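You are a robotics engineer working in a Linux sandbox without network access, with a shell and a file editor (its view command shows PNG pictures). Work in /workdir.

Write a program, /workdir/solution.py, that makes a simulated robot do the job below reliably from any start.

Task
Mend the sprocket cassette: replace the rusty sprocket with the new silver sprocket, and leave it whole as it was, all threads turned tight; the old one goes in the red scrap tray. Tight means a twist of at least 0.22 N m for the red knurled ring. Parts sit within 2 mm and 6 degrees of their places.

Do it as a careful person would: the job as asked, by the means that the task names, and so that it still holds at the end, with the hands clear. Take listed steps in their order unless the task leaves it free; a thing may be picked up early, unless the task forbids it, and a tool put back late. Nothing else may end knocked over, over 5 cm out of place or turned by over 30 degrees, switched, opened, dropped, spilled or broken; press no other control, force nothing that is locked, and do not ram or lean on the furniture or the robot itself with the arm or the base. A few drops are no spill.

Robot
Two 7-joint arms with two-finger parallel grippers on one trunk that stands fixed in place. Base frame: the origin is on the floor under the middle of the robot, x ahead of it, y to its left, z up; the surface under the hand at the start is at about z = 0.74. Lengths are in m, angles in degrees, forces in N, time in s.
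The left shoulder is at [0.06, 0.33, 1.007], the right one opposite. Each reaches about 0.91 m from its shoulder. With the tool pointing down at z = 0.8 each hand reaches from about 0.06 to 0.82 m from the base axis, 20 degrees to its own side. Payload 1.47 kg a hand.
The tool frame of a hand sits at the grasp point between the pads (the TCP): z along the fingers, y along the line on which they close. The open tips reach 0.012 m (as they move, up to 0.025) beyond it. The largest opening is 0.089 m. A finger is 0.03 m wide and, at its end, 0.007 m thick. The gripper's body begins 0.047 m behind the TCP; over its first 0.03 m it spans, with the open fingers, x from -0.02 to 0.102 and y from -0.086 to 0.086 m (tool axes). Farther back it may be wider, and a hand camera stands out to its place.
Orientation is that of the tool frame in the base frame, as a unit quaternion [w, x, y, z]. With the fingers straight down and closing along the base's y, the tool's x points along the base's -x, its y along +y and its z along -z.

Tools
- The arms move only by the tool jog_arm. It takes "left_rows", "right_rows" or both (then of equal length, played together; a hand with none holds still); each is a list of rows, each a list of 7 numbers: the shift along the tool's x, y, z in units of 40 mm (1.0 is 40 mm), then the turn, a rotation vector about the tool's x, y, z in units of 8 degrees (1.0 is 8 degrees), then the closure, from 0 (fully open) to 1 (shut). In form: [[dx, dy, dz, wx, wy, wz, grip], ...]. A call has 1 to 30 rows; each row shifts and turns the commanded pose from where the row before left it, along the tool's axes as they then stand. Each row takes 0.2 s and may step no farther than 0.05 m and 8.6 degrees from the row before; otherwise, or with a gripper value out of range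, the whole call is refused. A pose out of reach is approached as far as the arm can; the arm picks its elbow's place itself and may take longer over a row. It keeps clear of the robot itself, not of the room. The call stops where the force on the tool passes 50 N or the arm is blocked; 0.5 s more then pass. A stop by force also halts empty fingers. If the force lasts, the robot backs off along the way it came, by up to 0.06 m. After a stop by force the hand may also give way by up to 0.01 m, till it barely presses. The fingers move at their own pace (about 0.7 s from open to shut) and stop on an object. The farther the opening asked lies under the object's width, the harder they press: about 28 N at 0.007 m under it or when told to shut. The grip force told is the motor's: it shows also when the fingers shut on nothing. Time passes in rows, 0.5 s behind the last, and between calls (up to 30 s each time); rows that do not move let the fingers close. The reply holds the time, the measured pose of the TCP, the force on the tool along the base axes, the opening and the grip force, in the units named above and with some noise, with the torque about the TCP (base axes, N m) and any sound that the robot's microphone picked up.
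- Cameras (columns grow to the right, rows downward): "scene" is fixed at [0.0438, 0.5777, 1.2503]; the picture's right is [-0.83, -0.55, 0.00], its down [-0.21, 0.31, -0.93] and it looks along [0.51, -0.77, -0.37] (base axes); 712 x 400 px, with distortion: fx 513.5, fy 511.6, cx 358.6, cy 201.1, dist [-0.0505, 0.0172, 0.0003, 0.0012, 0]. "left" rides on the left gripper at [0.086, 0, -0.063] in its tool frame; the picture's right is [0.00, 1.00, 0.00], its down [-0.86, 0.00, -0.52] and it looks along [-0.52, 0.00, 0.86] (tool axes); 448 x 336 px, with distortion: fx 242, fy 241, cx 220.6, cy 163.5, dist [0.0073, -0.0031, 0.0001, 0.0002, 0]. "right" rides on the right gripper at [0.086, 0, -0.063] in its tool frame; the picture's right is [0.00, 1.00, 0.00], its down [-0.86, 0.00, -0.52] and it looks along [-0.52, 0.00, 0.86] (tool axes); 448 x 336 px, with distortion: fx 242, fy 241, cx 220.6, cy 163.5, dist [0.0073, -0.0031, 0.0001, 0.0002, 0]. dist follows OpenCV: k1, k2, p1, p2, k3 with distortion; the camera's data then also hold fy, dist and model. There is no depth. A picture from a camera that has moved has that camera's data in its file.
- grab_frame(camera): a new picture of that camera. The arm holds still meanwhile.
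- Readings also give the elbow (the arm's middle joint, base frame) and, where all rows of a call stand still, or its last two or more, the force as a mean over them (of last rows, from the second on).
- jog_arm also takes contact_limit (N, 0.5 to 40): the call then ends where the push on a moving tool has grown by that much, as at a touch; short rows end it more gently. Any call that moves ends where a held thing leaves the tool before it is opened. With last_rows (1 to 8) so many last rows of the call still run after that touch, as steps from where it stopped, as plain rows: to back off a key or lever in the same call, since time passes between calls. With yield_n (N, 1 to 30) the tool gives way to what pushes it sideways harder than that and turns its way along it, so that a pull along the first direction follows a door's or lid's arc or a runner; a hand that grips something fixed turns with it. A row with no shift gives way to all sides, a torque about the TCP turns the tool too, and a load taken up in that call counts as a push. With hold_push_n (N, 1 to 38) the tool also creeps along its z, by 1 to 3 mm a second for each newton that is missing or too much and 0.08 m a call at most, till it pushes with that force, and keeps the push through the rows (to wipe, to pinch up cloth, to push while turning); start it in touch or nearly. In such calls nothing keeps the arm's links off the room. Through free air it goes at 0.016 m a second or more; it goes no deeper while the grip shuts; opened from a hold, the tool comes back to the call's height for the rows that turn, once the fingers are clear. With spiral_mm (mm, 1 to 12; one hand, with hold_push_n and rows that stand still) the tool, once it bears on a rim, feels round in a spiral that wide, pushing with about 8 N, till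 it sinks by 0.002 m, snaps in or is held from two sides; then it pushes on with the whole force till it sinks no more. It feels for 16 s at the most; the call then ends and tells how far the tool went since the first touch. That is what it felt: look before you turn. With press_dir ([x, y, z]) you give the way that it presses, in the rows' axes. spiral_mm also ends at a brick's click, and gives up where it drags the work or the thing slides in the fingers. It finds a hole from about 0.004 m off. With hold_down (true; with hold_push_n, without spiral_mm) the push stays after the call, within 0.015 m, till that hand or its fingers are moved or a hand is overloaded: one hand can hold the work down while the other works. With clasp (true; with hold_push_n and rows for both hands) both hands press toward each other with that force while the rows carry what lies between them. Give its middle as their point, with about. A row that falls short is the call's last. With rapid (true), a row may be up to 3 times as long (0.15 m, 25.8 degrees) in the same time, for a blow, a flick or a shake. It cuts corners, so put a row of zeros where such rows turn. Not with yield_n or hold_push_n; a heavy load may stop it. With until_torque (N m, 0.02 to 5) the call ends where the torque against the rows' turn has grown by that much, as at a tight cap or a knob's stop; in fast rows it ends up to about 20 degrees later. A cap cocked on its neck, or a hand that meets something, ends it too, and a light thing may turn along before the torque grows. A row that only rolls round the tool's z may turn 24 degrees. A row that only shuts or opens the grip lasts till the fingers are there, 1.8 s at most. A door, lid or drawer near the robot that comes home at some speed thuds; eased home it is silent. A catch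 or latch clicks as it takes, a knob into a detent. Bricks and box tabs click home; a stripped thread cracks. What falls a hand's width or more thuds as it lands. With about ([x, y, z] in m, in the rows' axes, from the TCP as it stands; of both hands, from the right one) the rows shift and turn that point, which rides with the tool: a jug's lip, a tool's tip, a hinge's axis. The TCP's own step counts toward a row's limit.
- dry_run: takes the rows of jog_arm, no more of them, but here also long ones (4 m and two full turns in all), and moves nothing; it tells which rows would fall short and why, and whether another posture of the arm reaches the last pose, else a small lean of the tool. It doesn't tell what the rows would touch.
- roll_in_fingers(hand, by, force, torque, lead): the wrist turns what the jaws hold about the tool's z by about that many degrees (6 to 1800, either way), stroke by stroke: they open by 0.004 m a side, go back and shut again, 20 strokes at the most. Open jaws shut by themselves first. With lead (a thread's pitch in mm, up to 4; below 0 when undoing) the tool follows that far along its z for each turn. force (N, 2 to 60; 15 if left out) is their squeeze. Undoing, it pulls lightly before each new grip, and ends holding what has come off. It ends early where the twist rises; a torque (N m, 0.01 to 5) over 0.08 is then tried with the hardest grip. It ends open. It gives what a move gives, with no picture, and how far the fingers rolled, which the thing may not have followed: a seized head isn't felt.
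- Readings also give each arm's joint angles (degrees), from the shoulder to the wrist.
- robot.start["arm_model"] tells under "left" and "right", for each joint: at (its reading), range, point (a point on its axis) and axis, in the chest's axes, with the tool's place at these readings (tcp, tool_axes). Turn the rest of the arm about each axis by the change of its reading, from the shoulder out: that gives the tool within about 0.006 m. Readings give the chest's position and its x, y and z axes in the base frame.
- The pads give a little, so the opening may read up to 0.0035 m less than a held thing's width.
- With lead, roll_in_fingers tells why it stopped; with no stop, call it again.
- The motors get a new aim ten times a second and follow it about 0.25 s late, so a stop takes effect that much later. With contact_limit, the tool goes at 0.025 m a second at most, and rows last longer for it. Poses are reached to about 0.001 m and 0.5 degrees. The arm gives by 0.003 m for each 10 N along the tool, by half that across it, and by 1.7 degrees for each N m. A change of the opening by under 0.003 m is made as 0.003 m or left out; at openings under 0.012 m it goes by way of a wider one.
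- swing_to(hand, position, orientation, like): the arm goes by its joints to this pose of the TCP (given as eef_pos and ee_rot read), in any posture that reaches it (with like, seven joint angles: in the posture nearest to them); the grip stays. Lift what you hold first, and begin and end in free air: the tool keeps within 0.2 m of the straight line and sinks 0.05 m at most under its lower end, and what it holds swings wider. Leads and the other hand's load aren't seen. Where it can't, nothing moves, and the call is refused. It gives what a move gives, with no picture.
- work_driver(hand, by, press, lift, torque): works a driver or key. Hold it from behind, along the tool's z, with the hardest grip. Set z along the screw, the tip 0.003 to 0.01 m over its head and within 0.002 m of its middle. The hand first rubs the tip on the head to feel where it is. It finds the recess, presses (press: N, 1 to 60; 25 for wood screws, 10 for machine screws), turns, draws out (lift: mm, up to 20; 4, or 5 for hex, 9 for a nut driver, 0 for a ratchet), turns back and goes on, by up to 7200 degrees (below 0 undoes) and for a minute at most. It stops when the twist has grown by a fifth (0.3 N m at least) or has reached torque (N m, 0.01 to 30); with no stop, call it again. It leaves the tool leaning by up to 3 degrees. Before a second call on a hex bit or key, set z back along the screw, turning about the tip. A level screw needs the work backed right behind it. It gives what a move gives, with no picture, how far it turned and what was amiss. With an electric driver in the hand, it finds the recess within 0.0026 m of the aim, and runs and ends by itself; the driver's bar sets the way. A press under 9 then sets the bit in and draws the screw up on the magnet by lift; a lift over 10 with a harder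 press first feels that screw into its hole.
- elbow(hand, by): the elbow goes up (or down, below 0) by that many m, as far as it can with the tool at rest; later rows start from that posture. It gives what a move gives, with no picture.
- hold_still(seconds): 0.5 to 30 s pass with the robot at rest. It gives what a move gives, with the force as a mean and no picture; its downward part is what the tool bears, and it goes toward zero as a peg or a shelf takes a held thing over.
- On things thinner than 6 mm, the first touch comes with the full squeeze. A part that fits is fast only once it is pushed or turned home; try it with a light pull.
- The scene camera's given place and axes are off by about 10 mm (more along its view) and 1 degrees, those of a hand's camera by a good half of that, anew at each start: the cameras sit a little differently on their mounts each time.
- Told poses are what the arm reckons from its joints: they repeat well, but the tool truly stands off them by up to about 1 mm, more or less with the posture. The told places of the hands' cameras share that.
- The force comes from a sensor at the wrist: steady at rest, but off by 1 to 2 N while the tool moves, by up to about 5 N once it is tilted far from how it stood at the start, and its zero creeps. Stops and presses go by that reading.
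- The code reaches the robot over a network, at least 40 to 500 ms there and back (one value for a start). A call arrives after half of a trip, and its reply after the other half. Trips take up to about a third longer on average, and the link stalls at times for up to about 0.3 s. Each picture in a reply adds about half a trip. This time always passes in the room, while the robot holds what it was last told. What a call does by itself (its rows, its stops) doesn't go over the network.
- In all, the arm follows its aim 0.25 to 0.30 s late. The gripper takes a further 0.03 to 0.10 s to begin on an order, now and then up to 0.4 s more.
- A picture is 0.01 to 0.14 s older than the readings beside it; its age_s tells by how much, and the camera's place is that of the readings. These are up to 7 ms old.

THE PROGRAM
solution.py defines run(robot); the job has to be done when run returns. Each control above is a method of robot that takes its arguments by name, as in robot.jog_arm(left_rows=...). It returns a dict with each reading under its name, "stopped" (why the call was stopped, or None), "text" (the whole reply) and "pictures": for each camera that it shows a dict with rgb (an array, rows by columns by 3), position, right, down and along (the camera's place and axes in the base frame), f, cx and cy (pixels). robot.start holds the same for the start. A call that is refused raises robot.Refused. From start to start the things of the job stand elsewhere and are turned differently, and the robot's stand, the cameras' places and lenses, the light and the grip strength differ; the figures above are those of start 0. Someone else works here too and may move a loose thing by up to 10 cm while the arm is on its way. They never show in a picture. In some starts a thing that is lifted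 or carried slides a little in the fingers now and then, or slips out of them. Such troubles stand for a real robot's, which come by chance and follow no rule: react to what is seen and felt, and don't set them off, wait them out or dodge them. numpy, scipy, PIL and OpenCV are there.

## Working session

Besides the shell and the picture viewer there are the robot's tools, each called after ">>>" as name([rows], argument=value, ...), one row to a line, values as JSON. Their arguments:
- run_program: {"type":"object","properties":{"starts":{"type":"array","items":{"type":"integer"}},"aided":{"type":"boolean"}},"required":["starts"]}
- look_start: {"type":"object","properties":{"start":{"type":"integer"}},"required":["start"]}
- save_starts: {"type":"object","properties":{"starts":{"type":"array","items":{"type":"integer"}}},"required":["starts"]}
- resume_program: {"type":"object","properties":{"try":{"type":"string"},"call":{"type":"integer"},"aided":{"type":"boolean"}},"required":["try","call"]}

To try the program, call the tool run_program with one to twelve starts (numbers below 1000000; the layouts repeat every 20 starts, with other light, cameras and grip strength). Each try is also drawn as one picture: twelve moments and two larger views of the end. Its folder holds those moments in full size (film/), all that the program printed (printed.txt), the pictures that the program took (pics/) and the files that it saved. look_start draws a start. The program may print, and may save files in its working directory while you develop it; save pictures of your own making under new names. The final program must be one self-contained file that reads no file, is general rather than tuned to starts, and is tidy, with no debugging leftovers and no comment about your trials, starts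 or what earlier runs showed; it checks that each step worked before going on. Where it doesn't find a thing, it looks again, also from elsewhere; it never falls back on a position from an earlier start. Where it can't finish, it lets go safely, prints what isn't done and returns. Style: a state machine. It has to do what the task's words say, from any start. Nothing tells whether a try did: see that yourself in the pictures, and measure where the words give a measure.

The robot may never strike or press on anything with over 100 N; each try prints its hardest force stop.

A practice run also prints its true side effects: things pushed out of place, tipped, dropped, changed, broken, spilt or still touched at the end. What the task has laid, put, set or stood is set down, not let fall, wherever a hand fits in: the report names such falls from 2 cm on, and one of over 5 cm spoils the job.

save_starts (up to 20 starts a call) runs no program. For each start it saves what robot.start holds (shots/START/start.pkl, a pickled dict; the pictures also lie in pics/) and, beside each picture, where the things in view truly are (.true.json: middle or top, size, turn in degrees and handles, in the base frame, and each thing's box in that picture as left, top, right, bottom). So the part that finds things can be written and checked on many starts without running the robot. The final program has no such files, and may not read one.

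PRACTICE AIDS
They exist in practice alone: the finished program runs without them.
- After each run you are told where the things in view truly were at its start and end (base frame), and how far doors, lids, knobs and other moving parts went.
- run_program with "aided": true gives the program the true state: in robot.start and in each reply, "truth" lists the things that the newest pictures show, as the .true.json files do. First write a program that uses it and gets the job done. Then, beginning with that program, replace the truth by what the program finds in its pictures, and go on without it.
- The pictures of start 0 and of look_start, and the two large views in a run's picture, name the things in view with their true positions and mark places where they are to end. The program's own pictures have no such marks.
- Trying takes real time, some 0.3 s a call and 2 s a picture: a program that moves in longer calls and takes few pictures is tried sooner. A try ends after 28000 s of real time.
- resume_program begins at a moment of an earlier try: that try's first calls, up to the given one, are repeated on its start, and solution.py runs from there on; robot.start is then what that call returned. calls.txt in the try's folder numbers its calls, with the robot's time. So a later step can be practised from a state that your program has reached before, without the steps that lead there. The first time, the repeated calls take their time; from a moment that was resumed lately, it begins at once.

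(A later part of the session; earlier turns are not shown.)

```bash
cd /workdir; cat dev/p5_job.py
```

```text
# ---------------------------------------------------------------- the job

class Repair:
    """A state machine: each state does one step, checks it and returns the next state."""

    def __init__(self, robot):
        self.robot = robot
        self.arms = [Arm(robot, "left"), Arm(robot, "right")]
        self.main = self.arm = None     # the arm that works at the hub; the arm now at work
        self.ring = Ring()
        self.black = Sprocket("black sprocket", "grey", 12, 0.0261, -0.008)
        self.gold = Sprocket("gold sprocket", "gold", 13, 0.0282, -0.013)
        self.rusty = Sprocket("rusty sprocket", "brown", 14, 0.0300, -0.018, WORN_TOOTH)
        self.silver = Sprocket("silver sprocket", "grey", 14, 0.0302, -0.018)
        self.largest = Sprocket("largest sprocket", "grey", 24, 0.0502, -0.0373)
        self.stack = [self.rusty, self.gold, self.black, self.ring]
        self.goal = [self.silver, self.gold, self.black, self.ring]
        self.part = None                # the part that the present step is about
        self.fallen = None              # a part that has slipped out of the fingers
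        self.hub, self.top = None, TABLE_Z - TABLE
        self.clues = []                 # (teeth, turn) of the sprockets as they sat on the hub
        self.tray = None                # its middle and the way of its long side
        self.floor = self.bare = None   # a raster on the table, and which of its cells are bare
        self.bad_spots = []             # places where a part could not be laid down
        self.ghosts = []                # places where a closer look did not bear a sighting out
        self.bad_yaws = []              # turns of the hand at which a loose part could not be gripped
        self.scrapped = self.threaded = self.tight = False
        self.visits = Counter()

    def run(self):
        state = self.choose
        while state:
            log_state(self, state)  #DBG
            try:
                state = state()
            except Lost as trouble:
                print(trouble)
                state = self.note_loss
            except (Trouble, ValueError, self.robot.Refused) as trouble:
                print(trouble)
                state = self.recover
            if state not in (None, self.choose, self.give_up):
                self.visits[state.__name__, self.part] += 1
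                if self.visits[state.__name__, self.part] > 12:
                    state = self.give_up

    def attempt(self, state):
        """How often this state has been entered before, for the present part."""
        return self.visits[state.__name__, self.part] - 1

    def choose(self):
        """Decide from what is where on the next step."""
        if not self.clues:
            return self.find_cassette
        if self.tray is None:
            return self.survey
        wanted = self.goal[len(self.stack)] if self.scrapped and len(self.stack) < len(self.goal) else None
        if self.arm.load:
            self.part = self.arm.load
            if self.part is self.rusty:
                return self.scrap if self.reaches(self.arm, self.tray[0]) else self.lay_down
            if self.part.flipped:
                return self.turn_over
            return self.fit if self.part is wanted and self.arm is self.main else self.lay_down
        if self.fallen:
            self.part = self.fallen
            return self.fetch
        if self.rusty in self.stack:
            self.part = self.stack[-1]
            return self.unscrew if self.part is self.ring else self.pull
        if wanted or not self.scrapped:
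            self.part = wanted or self.rusty
            return self.fetch
        self.part = self.ring
        return self.screw_down if not self.threaded else self.tighten if not self.tight else self.finish

    def recover(self):
        """After a failed step, let go of a part that is still on the hub."""
        if self.arm and self.arm.load in self.stack:
            self.arm.open(self.arm.load.width + 0.012)
        return self.choose

    # ------------------------------------------------------------ getting about

    @property
    def table(self):
        return self.top + TABLE

    @property
    def high(self):
        return self.top + OVER_AXLE

    def reaches(self, arm, place):
        """Whether the arm gets to that place without dipping under the axle's height on the way."""
        return arm.ceiling(place) > self.high - 0.01

    def other(self, arm):
        return self.arms[arm is self.arms[0]]

    def use(self, arm):
        """Let this arm work, with the other out of the way."""
        if arm is not self.arm:
            self.stow(self.other(arm))
            self.arm = arm
        return arm

    def stow(self, arm):
        arm.rise(self.high)
        arm.swing(np.array([0.30, 0.40 * arm.sign, 1.12]), 50 * arm.sign, self.top + SWING)

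    def travel(self, place, yaw, lean=UPRIGHT):
        """Go up over the axle's height, across, and down."""
        arm = self.arm
        if not self.reaches(arm, place):
            raise Trouble(f"the place is out of the {arm.side} arm's reach")
        if apart(arm.place, place) > 0.02 or abs(arm.yaw - yaw) > 12 or not np.allclose(arm.lean, lean, atol=2):
            arm.rise(self.high)
            if arm.load and arm.wound_up():
                arm.swing(arm.place, arm.yaw, self.top + SWING)
            elif not arm.load and (arm.wound_up() or abs(arm.yaw - yaw) > 100):
                arm.swing(place, yaw, self.top + SWING)
            arm.move(at(place, max(place[2], self.high)), yaw, stride=0.03, lean=lean)
        if abs(arm.place[2] - place[2]) > 0.003 or apart(arm.place, place) > 0.003 or abs(arm.yaw - yaw) > 2:
            arm.move(place, yaw, stride=0.03)

    def clearance(self, place, axes):
        """The room between the cassette and the hand that works down at the table."""
        widest = at(self.hub, self.top + self.largest.seat)
        if place[2] > widest[2]:
            return math.inf
        x, y, _ = (widest - place) @ axes
        wrist = math.hypot(x, y) - 0.053
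        fingers = math.hypot(max(abs(x) - 0.025, 0), max(abs(y) - 0.088, 0))
        camera = math.hypot(max(-x, x - 0.125, 0), max(abs(y) - 0.035, 0))
        return min(wrist, fingers, camera) - self.largest.radius

    def awkwardness(self, place, yaw, lean=UPRIGHT):
        """Low where the hand is clear of the cassette, has its camera on the robot's side and turns little."""
        room = self.clearance(place, tool_axes(yaw, lean))
        return (1000 * max(0, 0.035 - room) + 5000 * max(0, 0.01 - room)
                + 0.03 * abs(wrap(yaw)) + max(0, abs(wrap(yaw)) - 95)
                + (0.04 if self.arm.load else 0.01) * abs(yaw - self.arm.yaw))

    def yaws(self, place):
        low, high = self.arm.yaw_range(place)
        return np.arange(low - 10, high + 10, 2.0)

    def best_yaw(self, place, dislike=lambda yaw: 0):
        return min(self.yaws(place), key=lambda yaw: self.awkwardness(place, yaw) + dislike(yaw))

    def best_grip(self, part, crowded):
        """The hand's yaw and lean for a loose part. It closes in the part's plane, and may tip about that line."""
        seen, normal, options = part.seen, part.seen.axes[:, 2], []
        square = yaw_and_lean(seen.axes @ DOWN, 0.0)[1]
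        for turn in {round(part.grip_yaw(seen.yaw, yaw), 3) for yaw in self.yaws(seen.place)}:
            cost = self.unhandy(turn) + 100 * max(crowded(turn) - 0.03, 0) + 30 * abs(tool_axes(turn)[:, 1] @ normal)
            for tip in np.outer((0, 7, 11, 15, 20, 25, 30), (1, -1)).flat:
                yaw, lean = yaw_and_lean(tool_axes(turn, square) @ turn_about([0, tip, 0]), turn)
                if abs(tip) <= 15 or np.linalg.norm(lean) <= 15:
                    lean = lean if np.linalg.norm(lean) > 5 else UPRIGHT
                    place = seen.place - reach_to(tool_axes(yaw, lean), part.width, normal)
                    options.append((cost + 2.5 * abs(tip) + self.awkwardness(place, yaw, lean), yaw, lean))
        return min(options, key=lambda option: option[0])[1:]

    def over(self, place):
        """Where the hand stands to look at a loose part: above it, but not against the cassette."""
        out = place[:2] - self.hub
        if place[2] < self.top + self.largest.seat:
            out *= max(1.0, 0.115 / np.linalg.norm(out))
        return at(self.hub + out, place[2] + 0.07)

    def lookouts(self, first=None):
        """Views of the table from high up, each from another place."""
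        places = [] if first is None else [(min(first[0] - 0.06, self.hub[0] - 0.1), first[1])]
        places += [self.hub + [-back, aside] for back in (0.15, 0.27, 0.0) for aside in (0, 0.17, -0.17)]
        for x, y in places:
            place = self.arm.nearest((max(x, 0.28), y, self.table + 0.28))
            self.travel(place, self.arm.in_range(place, 0.0))
            yield self.arm.look(past_load=True)

    # ------------------------------------------------------------ finding things

    def first_views(self):
        """What the hands' cameras show at the start; after a failure, new pictures from elsewhere."""
        attempt = self.attempt(self.find_cassette)
        for arm in self.arms:
            if attempt:
                place = (0.25 + 0.08 * (attempt % 3), (0.05 + 0.1 * (attempt % 2)) * arm.sign, self.table + 0.34)
                self.use(arm)
                self.travel(np.array(place), 20 * arm.sign)
                yield arm.look()
            else:
                yield arm.view(self.robot.start["pictures"][arm.side])

    def find_cassette(self):
        """Look for the red ring over a toothed cone, then make sure of it from above."""
        grid = Grid((0.55, 0.0), 0.45, 0.0015)

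        def evidence(view):
            red = cv2.dilate(np.maximum(self.ring.match(view, grid, self.top)[0], 0), np.ones((7, 7)))
            teeth = self.largest.match(view, grid, self.top + self.largest.seat)[0]
            return cv2.dilate(red * (teeth + 0.1), np.ones((11, 11)))

        score = sum(map(evidence, self.first_views()))
        for _ in range(4):
            guess = grid.place(peak(score))
            arm = self.use(min(self.arms, key=lambda a: apart(a.shoulder, guess)))
            place = arm.nearest(at(guess - [0.03, 0], self.table + 0.31))
            self.travel(place, arm.in_range(place, 0.0))
            view = arm.look()
            ring = self.ring.find_roughly(view, guess, self.top)
            if ring and self.largest.under(view, ring):
                log("   guess", guess, "ring", ring.place, ring.quality)  #DBG
                self.hub, self.main = ring.at_height(self.top, view.eye).place[:2], arm
                return self.measure_cassette
            score += evidence(view)
            score[grid.distance(guess) < 0.04] = -np.inf
        raise Trouble("the cassette is not in sight")

    def measure_cassette(self):
        """Look at the cassette from all round, to place both it and the camera, and feel its height."""
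        arm, sightings = self.main, []
        arm.open()
        yaws = np.linspace(*arm.yaw_range(self.hub), 4)[::arm.sign]
        for back, z, yaw in [(0.05, 0.09, yaws[0])] + [(0, 0.04, yaw) for yaw in yaws] + [(0.05, 0.065, yaws[3])]:
            if abs(yaw - arm.yaw) > 45:
                arm.twist(yaw - arm.yaw)
            arm.move(arm.nearest(at(self.hub - [back, 0], self.top + z)), yaw)
            view = arm.look()
            ring = self.ring.find_roughly(view, self.hub, self.top)
            both = ((self.ring, ring), (self.largest, ring and self.largest.under(view, ring)))
            sightings += [(view, part, seen) for part, seen in both if seen]

        def placed(top):
            return calibrate([(view, part, top + part.seat, seen) for view, part, seen in sightings])

        place = at(placed(self.top)[1], self.top)
        self.travel(at(place, self.high), arm.easy_yaw(place))
        top = arm.touch(self.ring, place, slack=0.008)
        arm.rise(self.high)
        if abs(top - self.top) > 0.0075:
            raise Trouble("the ring is not at the height at which it was seen")
        mount, hub, true = placed(top)
        teeth = self.largest.teeth
        turns = np.radians([seen.yaw for (_, part, _), seen in zip(sightings, true) if part is self.largest])
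        if len(turns) < 2:
            raise Trouble("the largest sprocket is not in sight")
        self.hub, self.top, arm.mount, arm.calibrated = hub, top, mount, True
        self.clues.append((teeth, np.degrees(np.angle(np.exp(1j * teeth * turns).sum())) / teeth))
        log("   hub", self.hub * 1000, "top", self.top * 1000, "phase", self.clues[0][1])  #DBG
        return self.choose

    def survey(self):
        """Before anything is taken apart: find the tray, the new sprocket and room to lay things down."""
        self.arm.open()
        tray = None
        for view in self.lookouts():
            self.map_table(view)
            found = find_tray(view, self.hub, self.table)
            if found and (not tray or found[0] > tray[0]):
                tray = found
            self.silver.seen = self.silver.seen or self.find_loose(self.silver, view, self.hub, 0.4)
            if tray and self.silver.seen and len(self.free_spots([self.main])) >= 3:
                self.tray = tray[1:]
                log("   tray", tray, "silver", self.silver.seen.place)  #DBG
                return self.choose
        raise Trouble("the scrap tray, the silver sprocket or room on the table is not in sight")

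    def find_loose(self, part, view, around, within):
        """A sighting of a part that lies on the table, on the board, on one of its pegs or aslant."""
        heights = [self.table + part.height, self.top + BOARD + part.height, self.top + PEG_TOP]
        if part.seen:
            heights = [part.seen.place[2]] + [z for z in heights if abs(z - part.seen.place[2]) > 0.005]
        elif part is self.silver:
            heights.reverse()
        tries = [([z], None, 2.0, 3.0, 0.0) for z in heights]
        tries.append(([part.seen.place[2] if part.seen else self.table + 0.014], part.seen, 6.0, 15.0, 0.15))
        found, best = None, 0.5
        for *how, doubt in tries:
            seen = part.find(view, around, within, *how)
            if seen and seen.quality - doubt > best and any(self.reaches(arm, seen.place) for arm in self.arms):
                found, best = seen, seen.quality - doubt
            if best > 0.7:
                break
        return found

    def map_table(self, view):
        if self.bare is None:
            self.floor = Grid(self.hub - [0.1, 0], 0.4, 0.004)
            self.bare = np.zeros(self.floor.x.shape, bool)
        bare, _, self.arm.wood = bare_table(view, self.floor, self.table, self.arm.wood)
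        self.bare |= bare

    def lying(self):
        """Where loose parts are known to lie."""
        return [part.seen.place for part in self.goal + [self.rusty] if part.seen]

    def free_spots(self, arms):
< truncated lines 300-510 >
...rm.place - place) * 1000, arm.yaw - yaw)  #DBG
            if self.lower(part, self.top + rest):
                self.stack.append(part)
                return self.check_seat
            arm.feel(-0.008, limit=15.0)
        print(f"the {part.name} does not go onto the hub")
        return self.lay_down

    def check_seat(self):
        """Feel and see that the part lies on its seat."""
        arm, part = self.main, self.part
        rest = RING_FREE if part is self.ring else 0.0
        over = self.feel_top(part, rest)
        if abs(over - rest) > 0.0012:
            print(f"the {part.name} does not lie on its seat")
            self.grip_top(part, over)
            self.lift_off(part)
            return self.lay_down
        arm.rise(self.high)
        arm.open()
        place = at(self.hub, self.top + part.seat + rest)
        seen = part.find(arm.look(), place, 0.012, [place[2]], Sighting(place, turn_z(self.seat_yaw(part))), 2.0, 6.0)
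        log("   seated", part.name, seen and ((seen.place - place) * 1000, seen.tilt, seen.quality))  #DBG
        if seen and seen.quality > 0.5 and (apart(seen.place, place) > 0.003 or seen.tilt > 6):
            print(f"the {part.name} lies askew on the hub")
            self.stack.remove(part)
            return self.note_loss
        return self.choose

    # ------------------------------------------------------------ at the table

    def note_loss(self):
        """The part is neither in the hand nor on its seat: it has to be looked for."""
        part = self.part
        self.arm.open()
        if part in self.stack and part is not self.ring:
            self.stack.remove(part)
        if part not in self.stack:
            self.fallen, part.seen, part.oriented = part, None, False
        self.arm.look()  #DBG
        self.robot.grab_frame(camera="scene")  #DBG
        return self.choose

    def search(self, part):
        """Look for a part that is not where it was: on the hub, if it fell, and all over the table."""
        last = self.arm.place if part.seen is None else part.seen.place
        part.seen, part.oriented = None, False
        arm, views = self.use(self.main), []
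        arm.open()
        if part is self.fallen:
            self.travel(at(self.hub, self.high + 0.01), arm.in_range(self.hub, 0.0))
            views.append(arm.look())
            heights = self.top + np.array([part.seat, HUB_RIM + part.height, RING_FREE + 0.008])
            seen = part.find(views[0], self.hub, 0.025, heights, z_spread=6.0, tilt_spread=10.0)
            log("   on hub", seen and (seen.place, seen.tilt, seen.quality))  #DBG
            if seen:
                return seen
        for view in self.lookouts(last):
            seen = self.find_loose(part, view, self.hub, 0.45)
            log("   from afar", seen and (seen.place, seen.tilt, seen.quality))  #DBG
            if seen and seen.tilt < 10 and all(apart(seen.place, place) > 0.02 for place in self.ghosts + self.lying()):
                return seen
            views.append(view)
        for place in part.patches(views, Grid(self.hub - [0.18, 0], 0.35, 0.002), self.table + 0.02):
            seen = part.find_leaning(views, place)
            if seen:
                return seen
        raise Trouble(f"the {part.name} is not in sight")

    def arm_for(self, part):
        """The arm to pick a part up with: the one that can take it to its goal, if that reaches it."""
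        arm = self.main if part is not self.rusty or self.reaches(self.main, self.tray[0]) else self.other(self.main)
        return self.use(arm if self.reaches(arm, part.seen.place) else self.other(arm))

    def unhandy(self, yaw):
        """Speaks against a grip from which the wrist cannot give a sprocket its turn, and against one that failed."""
        arm, part = self.arm, self.part
        cost = sum(20 * math.cos(math.radians(yaw - bad)) ** 4 for bad in self.bad_yaws)
        if arm is self.main and part.oriented and part not in (self.ring, self.rusty):
            cost += 8 * (abs(wrap(yaw + self.seat_yaw(part) - part.seen.yaw - arm.easy_yaw(self.hub))) > 145)
        return cost

    def crowding(self, view, part):
        """Gives, for a yaw of the hand, the share of the ground under the fingers that something else takes."""
        place, patch = part.seen.place, Grid(part.seen.place, 0.065, 0.003)
        view.hide(part.body(place))
        bare, seen, _ = bare_table(view, patch, self.table, self.arm.wood)
        taken = seen & ~bare & (place[2] < self.table + part.height + 0.008)
        if tray_margin(self.tray, place) > 0.015 and redness(view.plan(patch, self.table)[0])[seen].mean() > 0.3:
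            taken = tray_margin(self.tray, patch.points(0.0)) < 0.006
        points = patch.points(0.0)[taken] - at(place, 0.0)

        def share(yaw):
            x, y, _ = np.abs(points @ turn_z(yaw)).T
            return np.sum((x < 0.02) & (y < part.radius + 0.025)) * patch.cell ** 2 / (4 * 0.02 * 0.025)

        return share

    def fetch(self):
        """Pick a loose part up."""
        part = self.part
        self.arm.open()
        part.seen = part.seen or self.search(part)
        arm, steep = self.arm_for(part), part.seen.tilt > 15
        arm.open()
        if not arm.calibrated and not steep:
            self.measure_camera(part)
        self.travel(self.over(part.seen.place), self.best_yaw(part.seen.place, self.unhandy))
        view = arm.look()
        if not steep:
            seen = self.find_loose(part, view, part.seen.place, 0.015)
            if seen is None:
                self.ghosts.append(part.seen.place)
                part.seen = self.search(part)
                return self.choose
            part.seen = part.orient(view, seen, part.seen.yaw if part.oriented else None).levelled()
            part.oriented = True
        return self.pick_up(part, view)

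    def pick_up(self, part, view):
        """Feel the height of the part that this view shows, grip it and lift it."""
        arm, seen, normal = self.arm, part.seen, part.seen.axes[:, 2]
        yaw, lean = self.best_grip(part, self.crowding(view, part))
        log("   seen", part.name, seen.place * 1000, seen.yaw, seen.tilt, seen.quality, "yaw", arm.yaw, yaw, "lean", lean, "room", self.clearance(seen.place - reach_to(tool_axes(yaw, lean), part.width, normal), tool_axes(yaw, lean)))  #DBG
        self.bad_yaws.append(yaw)
        if seen.tilt:
            part.seen = None        # if this fails, it may have shifted
        if self.clearance(seen.place - reach_to(tool_axes(yaw, lean), part.width, normal), tool_axes(yaw, lean)) < 0:
            raise Trouble(f"the hand has no room to get at the {part.name}")
        if abs(yaw - arm.yaw) > 25 or lean.any():
            self.travel(self.over(seen.place), yaw, lean)
        top = arm.touch(part, seen.place, yaw, normal=normal)
        if not -0.003 < top - seen.place[2] < 0.0045:
            arm.rise(top + 0.07)
            raise Trouble(f"the {part.name} is not where it was seen")
        part.flipped = not seen.tilt and part.lies_flipped(seen.place[2], top, self.table)
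        if part.flipped:
            top = min(top, seen.place[2] + 0.001)       # the fingertips may have felt the collar
        less, more = max(0.0, self.table + 0.0008 + part.bite - top), min(0.0002 * seen.tilt, 0.005)
        arm.take(part, seen.at_height(top, view.eye), less, more)
        part.seen, self.fallen, self.bad_yaws, self.ghosts = None, None, [], []
        arm.feel(-0.012, limit=15.0)
        arm.rise(top + 0.06)
        if part.flipped:
            return self.choose
        arm.inspect_load()
        return self.lay_down if lean.any() or seen.tilt else self.choose

    def turn_over(self):
        """Hand a part that is upside down to the other arm, which grips it from its other side."""
        giver, taker, part = self.arm, self.other(self.arm), self.part
        giver.rise(self.top + SWING)
        giver.swing_to(np.array(HAND_OVER), tool_axes(-90 * giver.sign, (-90 * giver.sign, 0)))
        held = giver.held()
        top = Sighting(held.place - part.plate * held.axes[:, 2], held.axes @ turn_about([180, 0, 0]))
        axes = giver.axes @ turn_about([180, 0, 0]) @ turn_z(100 * giver.sign)
        try:
            part.flipped = False
            taker.open(part.width + 0.012)
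            taker.swing_to(top.place - 0.09 * axes[:, 2], axes)
            taker.move(top.place - (fingertips(part.width) + 0.004) * axes[:, 2], stride=0.02)
            taker.take(part, top)
            self.arm = taker
            giver.open(giver.gap + 0.012)
        finally:
            part.flipped, empty = self.arm is giver, self.other(self.arm)
            empty.move(empty.aim - 0.08 * empty.axes[:, 2], stride=0.02)
            self.stow(empty)
        taker.swing(taker.place, taker.in_range(taker.place, 0.0), self.top + SWING)
        return self.choose

    def measure_camera(self, part):
        """Calibrate the helping arm's camera on a loose part."""
        arm, sightings, place = self.arm, [], part.seen.place
        low, high = arm.yaw_range(place)
        yaws = np.linspace(max(low, -120), min(high, 120), 3)[::arm.sign]
        for back, z, yaw in [(0.06, 0.2, yaws[0])] + [(0, 0.14, yaw) for yaw in yaws] + [(0.05, 0.16, yaws[2])]:
            self.travel(arm.nearest(place + [-back, 0, z]), yaw)
            view = arm.look()
            seen = part.find_roughly(view, place, place[2])
            sightings += [(view, part, place[2], seen)] if seen else []
        part.seen = None
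        arm.mount, axis, true = calibrate(sightings)
        arm.calibrated, part.seen = True, Sighting(at(axis, place[2]), true[0].axes)
        part.oriented = False

    def put(self, floor):
        """Set the held part down on a surface at that height, and draw the hand back."""
        arm, part, above = self.arm, self.arm.load, self.arm.place[2]
        droop = part.radius * math.sin(math.radians(arm.held().tilt))     # a tilted part meets it that much sooner

        def room():
            return min(arm.held().place[2] - part.height, arm.place[2] - fingertips(arm.gap)) - floor

        arm.move(arm.aim - [0, 0, room() - droop - 0.018], stride=0.02)
        arm.feel(0.028 if droop < 0.004 else 0.02)      # pushed on, it would be levered out of the fingers
        log("   put", part.name, "over floor", room() * 1000, arm.force)  #DBG
        if abs(room() - droop) > 0.007:
            arm.rise(above)
            raise Trouble(f"the {part.name} does not come down where it should")
        seen = arm.held()
        arm.open(part.width + 0.009)
        part.seen, part.oriented = Sighting(at(seen.place, floor + part.height), turn_z(seen.yaw)), True
        arm.move(part.seen.place + [0, 0, 0.07], stride=0.01)

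    def lay_down(self):
        """Lay the held part on bare table, where the arm that needs it next can reach it."""
        arm, part = self.arm, self.part
        arms = self.arms if part is self.rusty or arm is not self.main else [arm]
        if not self.free_spots(arms):
            self.bare[:] = False
            for view in self.lookouts():
                self.map_table(view)
                if self.free_spots(arms):
                    break
            else:
                raise Trouble("there is no room on the table")
        spot = self.free_spots(arms)[0]
        self.travel(at(spot, self.table + 0.125), self.best_yaw(at(spot, self.table)))
        arm.inspect_load()
        patch = Grid(spot, 0.045, 0.003)
        bare, seen, _ = bare_table(arm.look(past_load=True), patch, self.table, arm.wood)
        log("   spot", spot, "seen", seen.mean(), "not bare", (seen & ~bare).mean())  #DBG
        self.bad_spots.append(spot)
        if (seen & ~bare & (patch.distance(spot) < 0.045)).mean() > 0.03:
            self.bare[:] = False
            raise Trouble("something lies on the chosen spot")
        self.put(self.table)
        self.bad_spots.pop()
        return self.choose

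    def scrap(self):
        """Set the rusty sprocket down in the middle of the tray, and see that the tray's red lies all round it."""
        arm = self.arm
        for height in (0.2, 0.13):
            middle, way = self.tray
            yaw = self.best_yaw(at(middle, self.table), lambda yaw: 6 * math.cos(math.radians(yaw - way)) ** 2)
            self.travel(at(middle, self.table + height), yaw)
            found = find_tray(arm.look(past_load=True), middle, self.table)
            log("   tray", found)  #DBG
            if found is None:
                found = next(filter(None, (find_tray(v, self.hub, self.table) for v in self.lookouts())), None)
            if found is None:
                raise Trouble("the scrap tray is not in sight")
            if found[0] > 0.6 or apart(found[1], middle) > 0.025:
                self.tray = found[1:]
            if apart(self.tray[0], middle) > 0.02:
                raise Trouble("the scrap tray is not where it was")
        arm.move(at(self.tray[0] + arm.place[:2] - arm.held().place[:2], arm.place[2]))
        self.put(self.table + TRAY_FLOOR)
        view, place = arm.look(), self.rusty.seen.place
        (face, ground), _ = view.sample(view.project(np.stack([circle(0.022), circle(0.039, -0.005)]) + place))
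        paler = np.median(face[:, 1] / (face[:, 0] + 1)) / np.median(ground[:, 1] / (ground[:, 0] + 1))
        log("   scrapped", paler, (redness(ground) > 0.4).mean())  #DBG
        self.scrapped = paler > 1.15 and (redness(ground) > 0.4).mean() > 0.7
        if not self.scrapped:
            raise Trouble("the rusty sprocket is not seen in the tray")
        return self.choose

    # ------------------------------------------------------------ the end

    def finish(self):
        self.arm.open()
        self.stow(self.main)
        print("The cassette is mended and the rusty sprocket lies in the scrap tray.")
        return None

    def give_up(self):
        """Set down what is held, take the hand away and tell what is left to do."""
        arm = self.arm or self.arms[0]
        if arm.load and arm.load not in self.stack:
            self.part = arm.load
            if not self.manages(self.lay_down) and arm.load:
                self.manages(self.put, self.table)
        self.manages(arm.open)
        self.manages(self.stow, arm)
        left = ["the rusty sprocket is not in the scrap tray"] * (not self.scrapped)
        left += [f"the {part.name} is not on the hub" for part in self.goal if part not in self.stack]
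        left += ["the ring is not tightened"] * (not self.tight)
        print("Not done: " + "; ".join(left or ["the hand is not clear"]) + ".")
        return None

    def manages(self, step, *arguments):
        """Do a step of the retreat. Tells whether it worked."""
        try:
            step(*arguments)
        except (Trouble, self.robot.Refused) as trouble:
            print(trouble)
            return False
        return True


def run(robot):
    Repair(robot).run()
```

```bash
cd /workdir; sed -n 296,515p dev/p5_job.py
```

```text
        """Where loose parts are known to lie."""
        return [part.seen.place for part in self.goal + [self.rusty] if part.seen]

    def free_spots(self, arms):
        """Places on bare table, in front of the hub and as near to it as the hand has room for."""
        floor = self.floor
        room = cv2.distanceTransform(self.bare.astype(np.uint8), cv2.DIST_L2, 5) * floor.cell
        usable = (room > 0.05) & (floor.distance(self.hub) > 0.15) & (floor.x > 0.27) & (floor.x < self.hub[0])
        for arm in arms:
            usable &= (floor.distance(arm.shoulder) > 0.3) & (floor.distance(arm.shoulder) < 0.67)
        for place in self.lying():
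            usable &= floor.distance(place) > 0.09
        for spot in self.bad_spots:
            usable &= floor.distance(spot) > 0.04
        cost, spots = floor.distance(self.hub) + 4 * np.maximum(0.07 - room, 0), []
        while usable.any() and len(spots) < 3:
            spots.append(floor.place(peak(np.where(usable, -cost, -np.inf))))
            usable &= floor.distance(spots[-1]) > 0.09
        return spots

    def hub_yaw(self):
        """The turn of the splines: of those that the largest sprocket allows, the one that fits the rest."""
        teeth, yaw = self.clues[0]
        return max(yaw + np.arange(teeth) * 360 / teeth,
                   key=lambda turn: sum(math.cos(math.radians(n * (turn - seen))) for n, seen in self.clues))

    def feel_top(self, part, expected=0.0, slack=0.004):
        """How far the top of the stack stands over the seat of this part."""
        arm = self.use(self.main)
        if arm.load:
            arm.open(part.width + 0.012)
        if apart(arm.place, self.hub) > 0.006:
            self.travel(at(self.hub, self.high), arm.in_range(self.hub, arm.yaw))
        return arm.touch(part, at(self.hub, self.top + part.seat + expected), slack=slack) - self.top - part.seat

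    # ------------------------------------------------------------ the ring

    def regrip_ring(self, yaw):
        """Let go of the ring, turn the wrist back and grip it again, just over the black sprocket."""
        arm, ring = self.main, self.ring
        arm.open(ring.width + 0.011)
        if abs(yaw - arm.yaw) > 20:
            arm.twist(yaw - arm.yaw)
        arm.move(at(self.hub, self.top - 0.005 + fingertips(ring.width)), yaw, stride=0.004)
        arm.grip(ring, Sighting(at(self.hub, self.top + RING_FREE), np.eye(3)))

    def unscrew(self):
        """Undo the ring stroke by stroke till it follows a light pull."""
        arm, ring = self.use(self.main), self.ring
        arm.open(ring.width + 0.012)
        self.travel(at(self.hub, self.high), arm.easy_yaw(self.hub))
        risen = self.feel_top(ring, RING_FREE / 2, slack=0.006)
        low, high = arm.yaw_range(self.hub)
        for stroke in range(12):
            self.regrip_ring(low)
            if stroke == 0:
                arm.twist(45, stride=5)
            arm.twist(high - arm.yaw, PITCH * (high - arm.yaw) / 360)
            risen += PITCH * (high - low) / 360
            if risen > RING_FREE - 0.001:
                arm.grasp = Sighting(at(self.hub, self.top + RING_FREE), np.eye(3)).within(arm.place, arm.axes)
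                if not arm.feel(-0.012, limit=6.0):
                    self.stack.remove(ring)
                    arm.rise(self.high + 0.005)
                    arm.inspect_load()
                    return self.lay_down
        arm.open(ring.width + 0.012)
        raise Trouble("the ring does not come off")

    def screw_down(self):
        """Turn the ring on till it meets the sprockets. If it jams or does not catch, take it off again."""
        arm, ring = self.main, self.ring
        over, jams = self.feel_top(ring, RING_FREE / 2, slack=0.006), 0
        low, high = arm.yaw_range(self.hub)
        for stroke in range(14):
            self.regrip_ring(high)
            stopped = arm.twist(low - high, PITCH * (low - high) / 360, until_torque=0.15)
            if stopped or stroke == 2:
                over = self.feel_top(ring, over / 2, slack=over / 2 + 0.003)
                self.threaded = stopped and over < 0.0008
                if self.threaded:
                    return self.choose
                jams += stopped
                if jams > 1 or not stopped and over > RING_FREE - 0.0007:
                    break
        print("the ring does not run down its thread")
        return self.unscrew

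    def tighten(self):
        """Turn the ring on till the wrist feels well more than the twist asked for, and feel that it is down."""
        arm, ring = self.main, self.ring
        if self.attempt(self.tighten):
            self.feel_top(ring)
        self.regrip_ring(arm.easy_yaw(self.hub))
        self.tight = arm.turn_tight(TIGHT * max(1.8 - 0.2 * self.attempt(self.tighten), 1.25))
        if self.feel_top(ring) > 0.0008:
            self.threaded = self.tight = False
        if not self.tight:
            raise Trouble("the ring is not tight yet")
        return self.choose

    # ------------------------------------------------------------ parts off the hub and onto it

    def pull(self):
        """Draw the top sprocket off the hub."""
        arm, part = self.use(self.main), self.part
        near = arm.in_range(self.hub, 0.0) + (25 + 20 * (self.attempt(self.pull) % 4)) * arm.sign
        self.travel(at(self.hub, self.high), part.grip_yaw(self.hub_yaw(), near))
        over = self.feel_top(part)
        if not -0.002 < over < 0.004:
            return self.note_loss
        self.grip_top(part, over)
        if len(self.stack) > 1 and self.clings(part):
            self.lower(part, self.top + part.seat)
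            raise Trouble(f"the {self.stack[-2].name} clings to the {part.name}")
        self.lift_off(part)
        view = arm.look()
        if arm.inspect_load(view) and part.home_yaw is None:
            part.home_yaw = arm.held().yaw
            self.clues += [(part.teeth, part.home_yaw), (SPLINES, part.home_yaw)]
            log("   hub yaw", self.hub_yaw())  #DBG
        view.hide(circle(part.radius - 0.001, -0.001) + arm.held().place)
        if self.stack and not self.seen_seated(self.stack[-1], view):
            self.stack.append(part)
            for _ in self.stack:
                if self.lower(part, self.top + part.seat):
                    break
            raise Trouble(f"the {self.stack[-2].name} has come off with the {part.name}")
        return self.choose

    def seen_seated(self, part, view):
        seat = Sighting(at(self.hub, self.top + part.seat), np.eye(3))
        return part.coloured(view, seat) or part.find(view, self.hub, 0.004, [seat.place[2]]) is not None

    def grip_top(self, part, over):
        self.main.take(part, Sighting(at(self.hub, self.top + part.seat + over), turn_z(self.seat_yaw(part))))

    def draw_up(self, part, top):
        """Draw the gripped part up the splines till its top is that high. Where it snags, the hand gives way."""
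        arm = self.main
        if all(arm.feel(min(arm.held().place[2] - top, -0.002), limit=15.0) for _ in range(4)):
            raise Trouble(f"the {part.name} sticks on the hub")

    def clings(self, part):
        """Twist the gripped sprocket where it is off the splines and the next one is not, which parts the two.

        Tells whether they cling together all the same: the wrist then feels the splines.
        """
        arm = self.main
        self.draw_up(part, self.top + HUB_RIM + part.height)
        yaw, slack = arm.yaw, arm.torque[2]
        for angle in (6, -6, 7, -7):
            arm.twist(yaw + angle - arm.yaw, stride=3.2)
            stiff = abs(arm.torque[2] - slack) > 0.08
            log("   twisted", stiff, arm.yaw - yaw, "lift", (arm.held().place[2] - self.top - part.seat) * 1000, arm.torque[2] - slack)  #DBG
            if not stiff:
                break
        arm.twist(yaw - arm.yaw, stride=4)
        return stiff

    def lift_off(self, part):
        self.draw_up(part, max(self.main.held().place[2], self.top + HUB_RIM) + 0.008)
        self.stack.remove(part)
        self.main.rise(self.high)

    def seat_yaw(self, part):
        """The turn that fits the splines and is nearest to how the part sat before."""
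        yaw = self.hub_yaw()
        return yaw if part.home_yaw is None else part.home_yaw + wrap(yaw - part.home_yaw, 360 / SPLINES)

    def fitting_yaw(self, nudge=0.0):
        """The hand's yaw at which the held part fits the splines, if the wrist allows just as it sat before."""
        arm, part = self.main, self.main.load
        if part is self.ring:
            return arm.in_range(self.hub, arm.yaw)
        same = arm.yaw + wrap(self.seat_yaw(part) + nudge - arm.held().yaw)
        skips = sorted(range(-12, 13), key=lambda k: (k % SPLINES != 0, abs(k)))
        return next(yaw for yaw in same + np.array(skips) * 360 / SPLINES if abs(yaw - arm.easy_yaw(self.hub)) < 160)

    def lower(self, part, top):
        """Bring the held part down till its top is at that height. Tells whether it got there."""
        arm = self.main

        def short():
            return arm.held().place[2] - top

        for _ in range(4):
            before = short()
            arm.feel(before + 0.004, limit=3.0)
            log("   lowered", part.name, "short", short() * 1000)  #DBG
            if not 0.001 < short() < before - 0.001:
                break
        if short() > 0.001:
            arm.press()
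            log("   pressed", short() * 1000)  #DBG
        if short() > 0.0018:
            arm.press(spiral_mm=4)
            log("   spiralled", short() * 1000, (arm.held().place[:2] - self.hub) * 1000)  #DBG
        return short() < 0.003 and apart(arm.held().place, self.hub) < 0.004

    def fit(self):
        """Lower the held part onto the hub and let go of it."""
        arm, part = self.main, self.part
        rest = RING_FREE if part is self.ring else part.seat
        entry = RING_FREE if part is self.ring else HUB_RIM + part.height
        for nudge in (0.0, 0.0, 2.9, -2.9):
            self.travel(at(self.hub, self.high + 0.003), self.fitting_yaw())
            if not arm.inspect_load() and self.attempt(self.fit) < 4:
                print(f"the {part.name} has slid in the fingers")
                return self.lay_down
            yaw = self.fitting_yaw(nudge)
            place = at(self.hub, self.top + entry + 0.004) - tool_axes(yaw) @ arm.grasp.place
            arm.move(at(place, arm.aim[2]), yaw)
            arm.move(place, yaw, stride=0.01, settle=3)
            log("   aim error", (arm.place - place) * 1000, arm.yaw - yaw)  #DBG
            if self.lower(part, self.top + rest):
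                self.stack.append(part)
                return self.check_seat
            arm.feel(-0.008, limit=15.0)
        print(f"the {part.name} does not go onto the hub")
```

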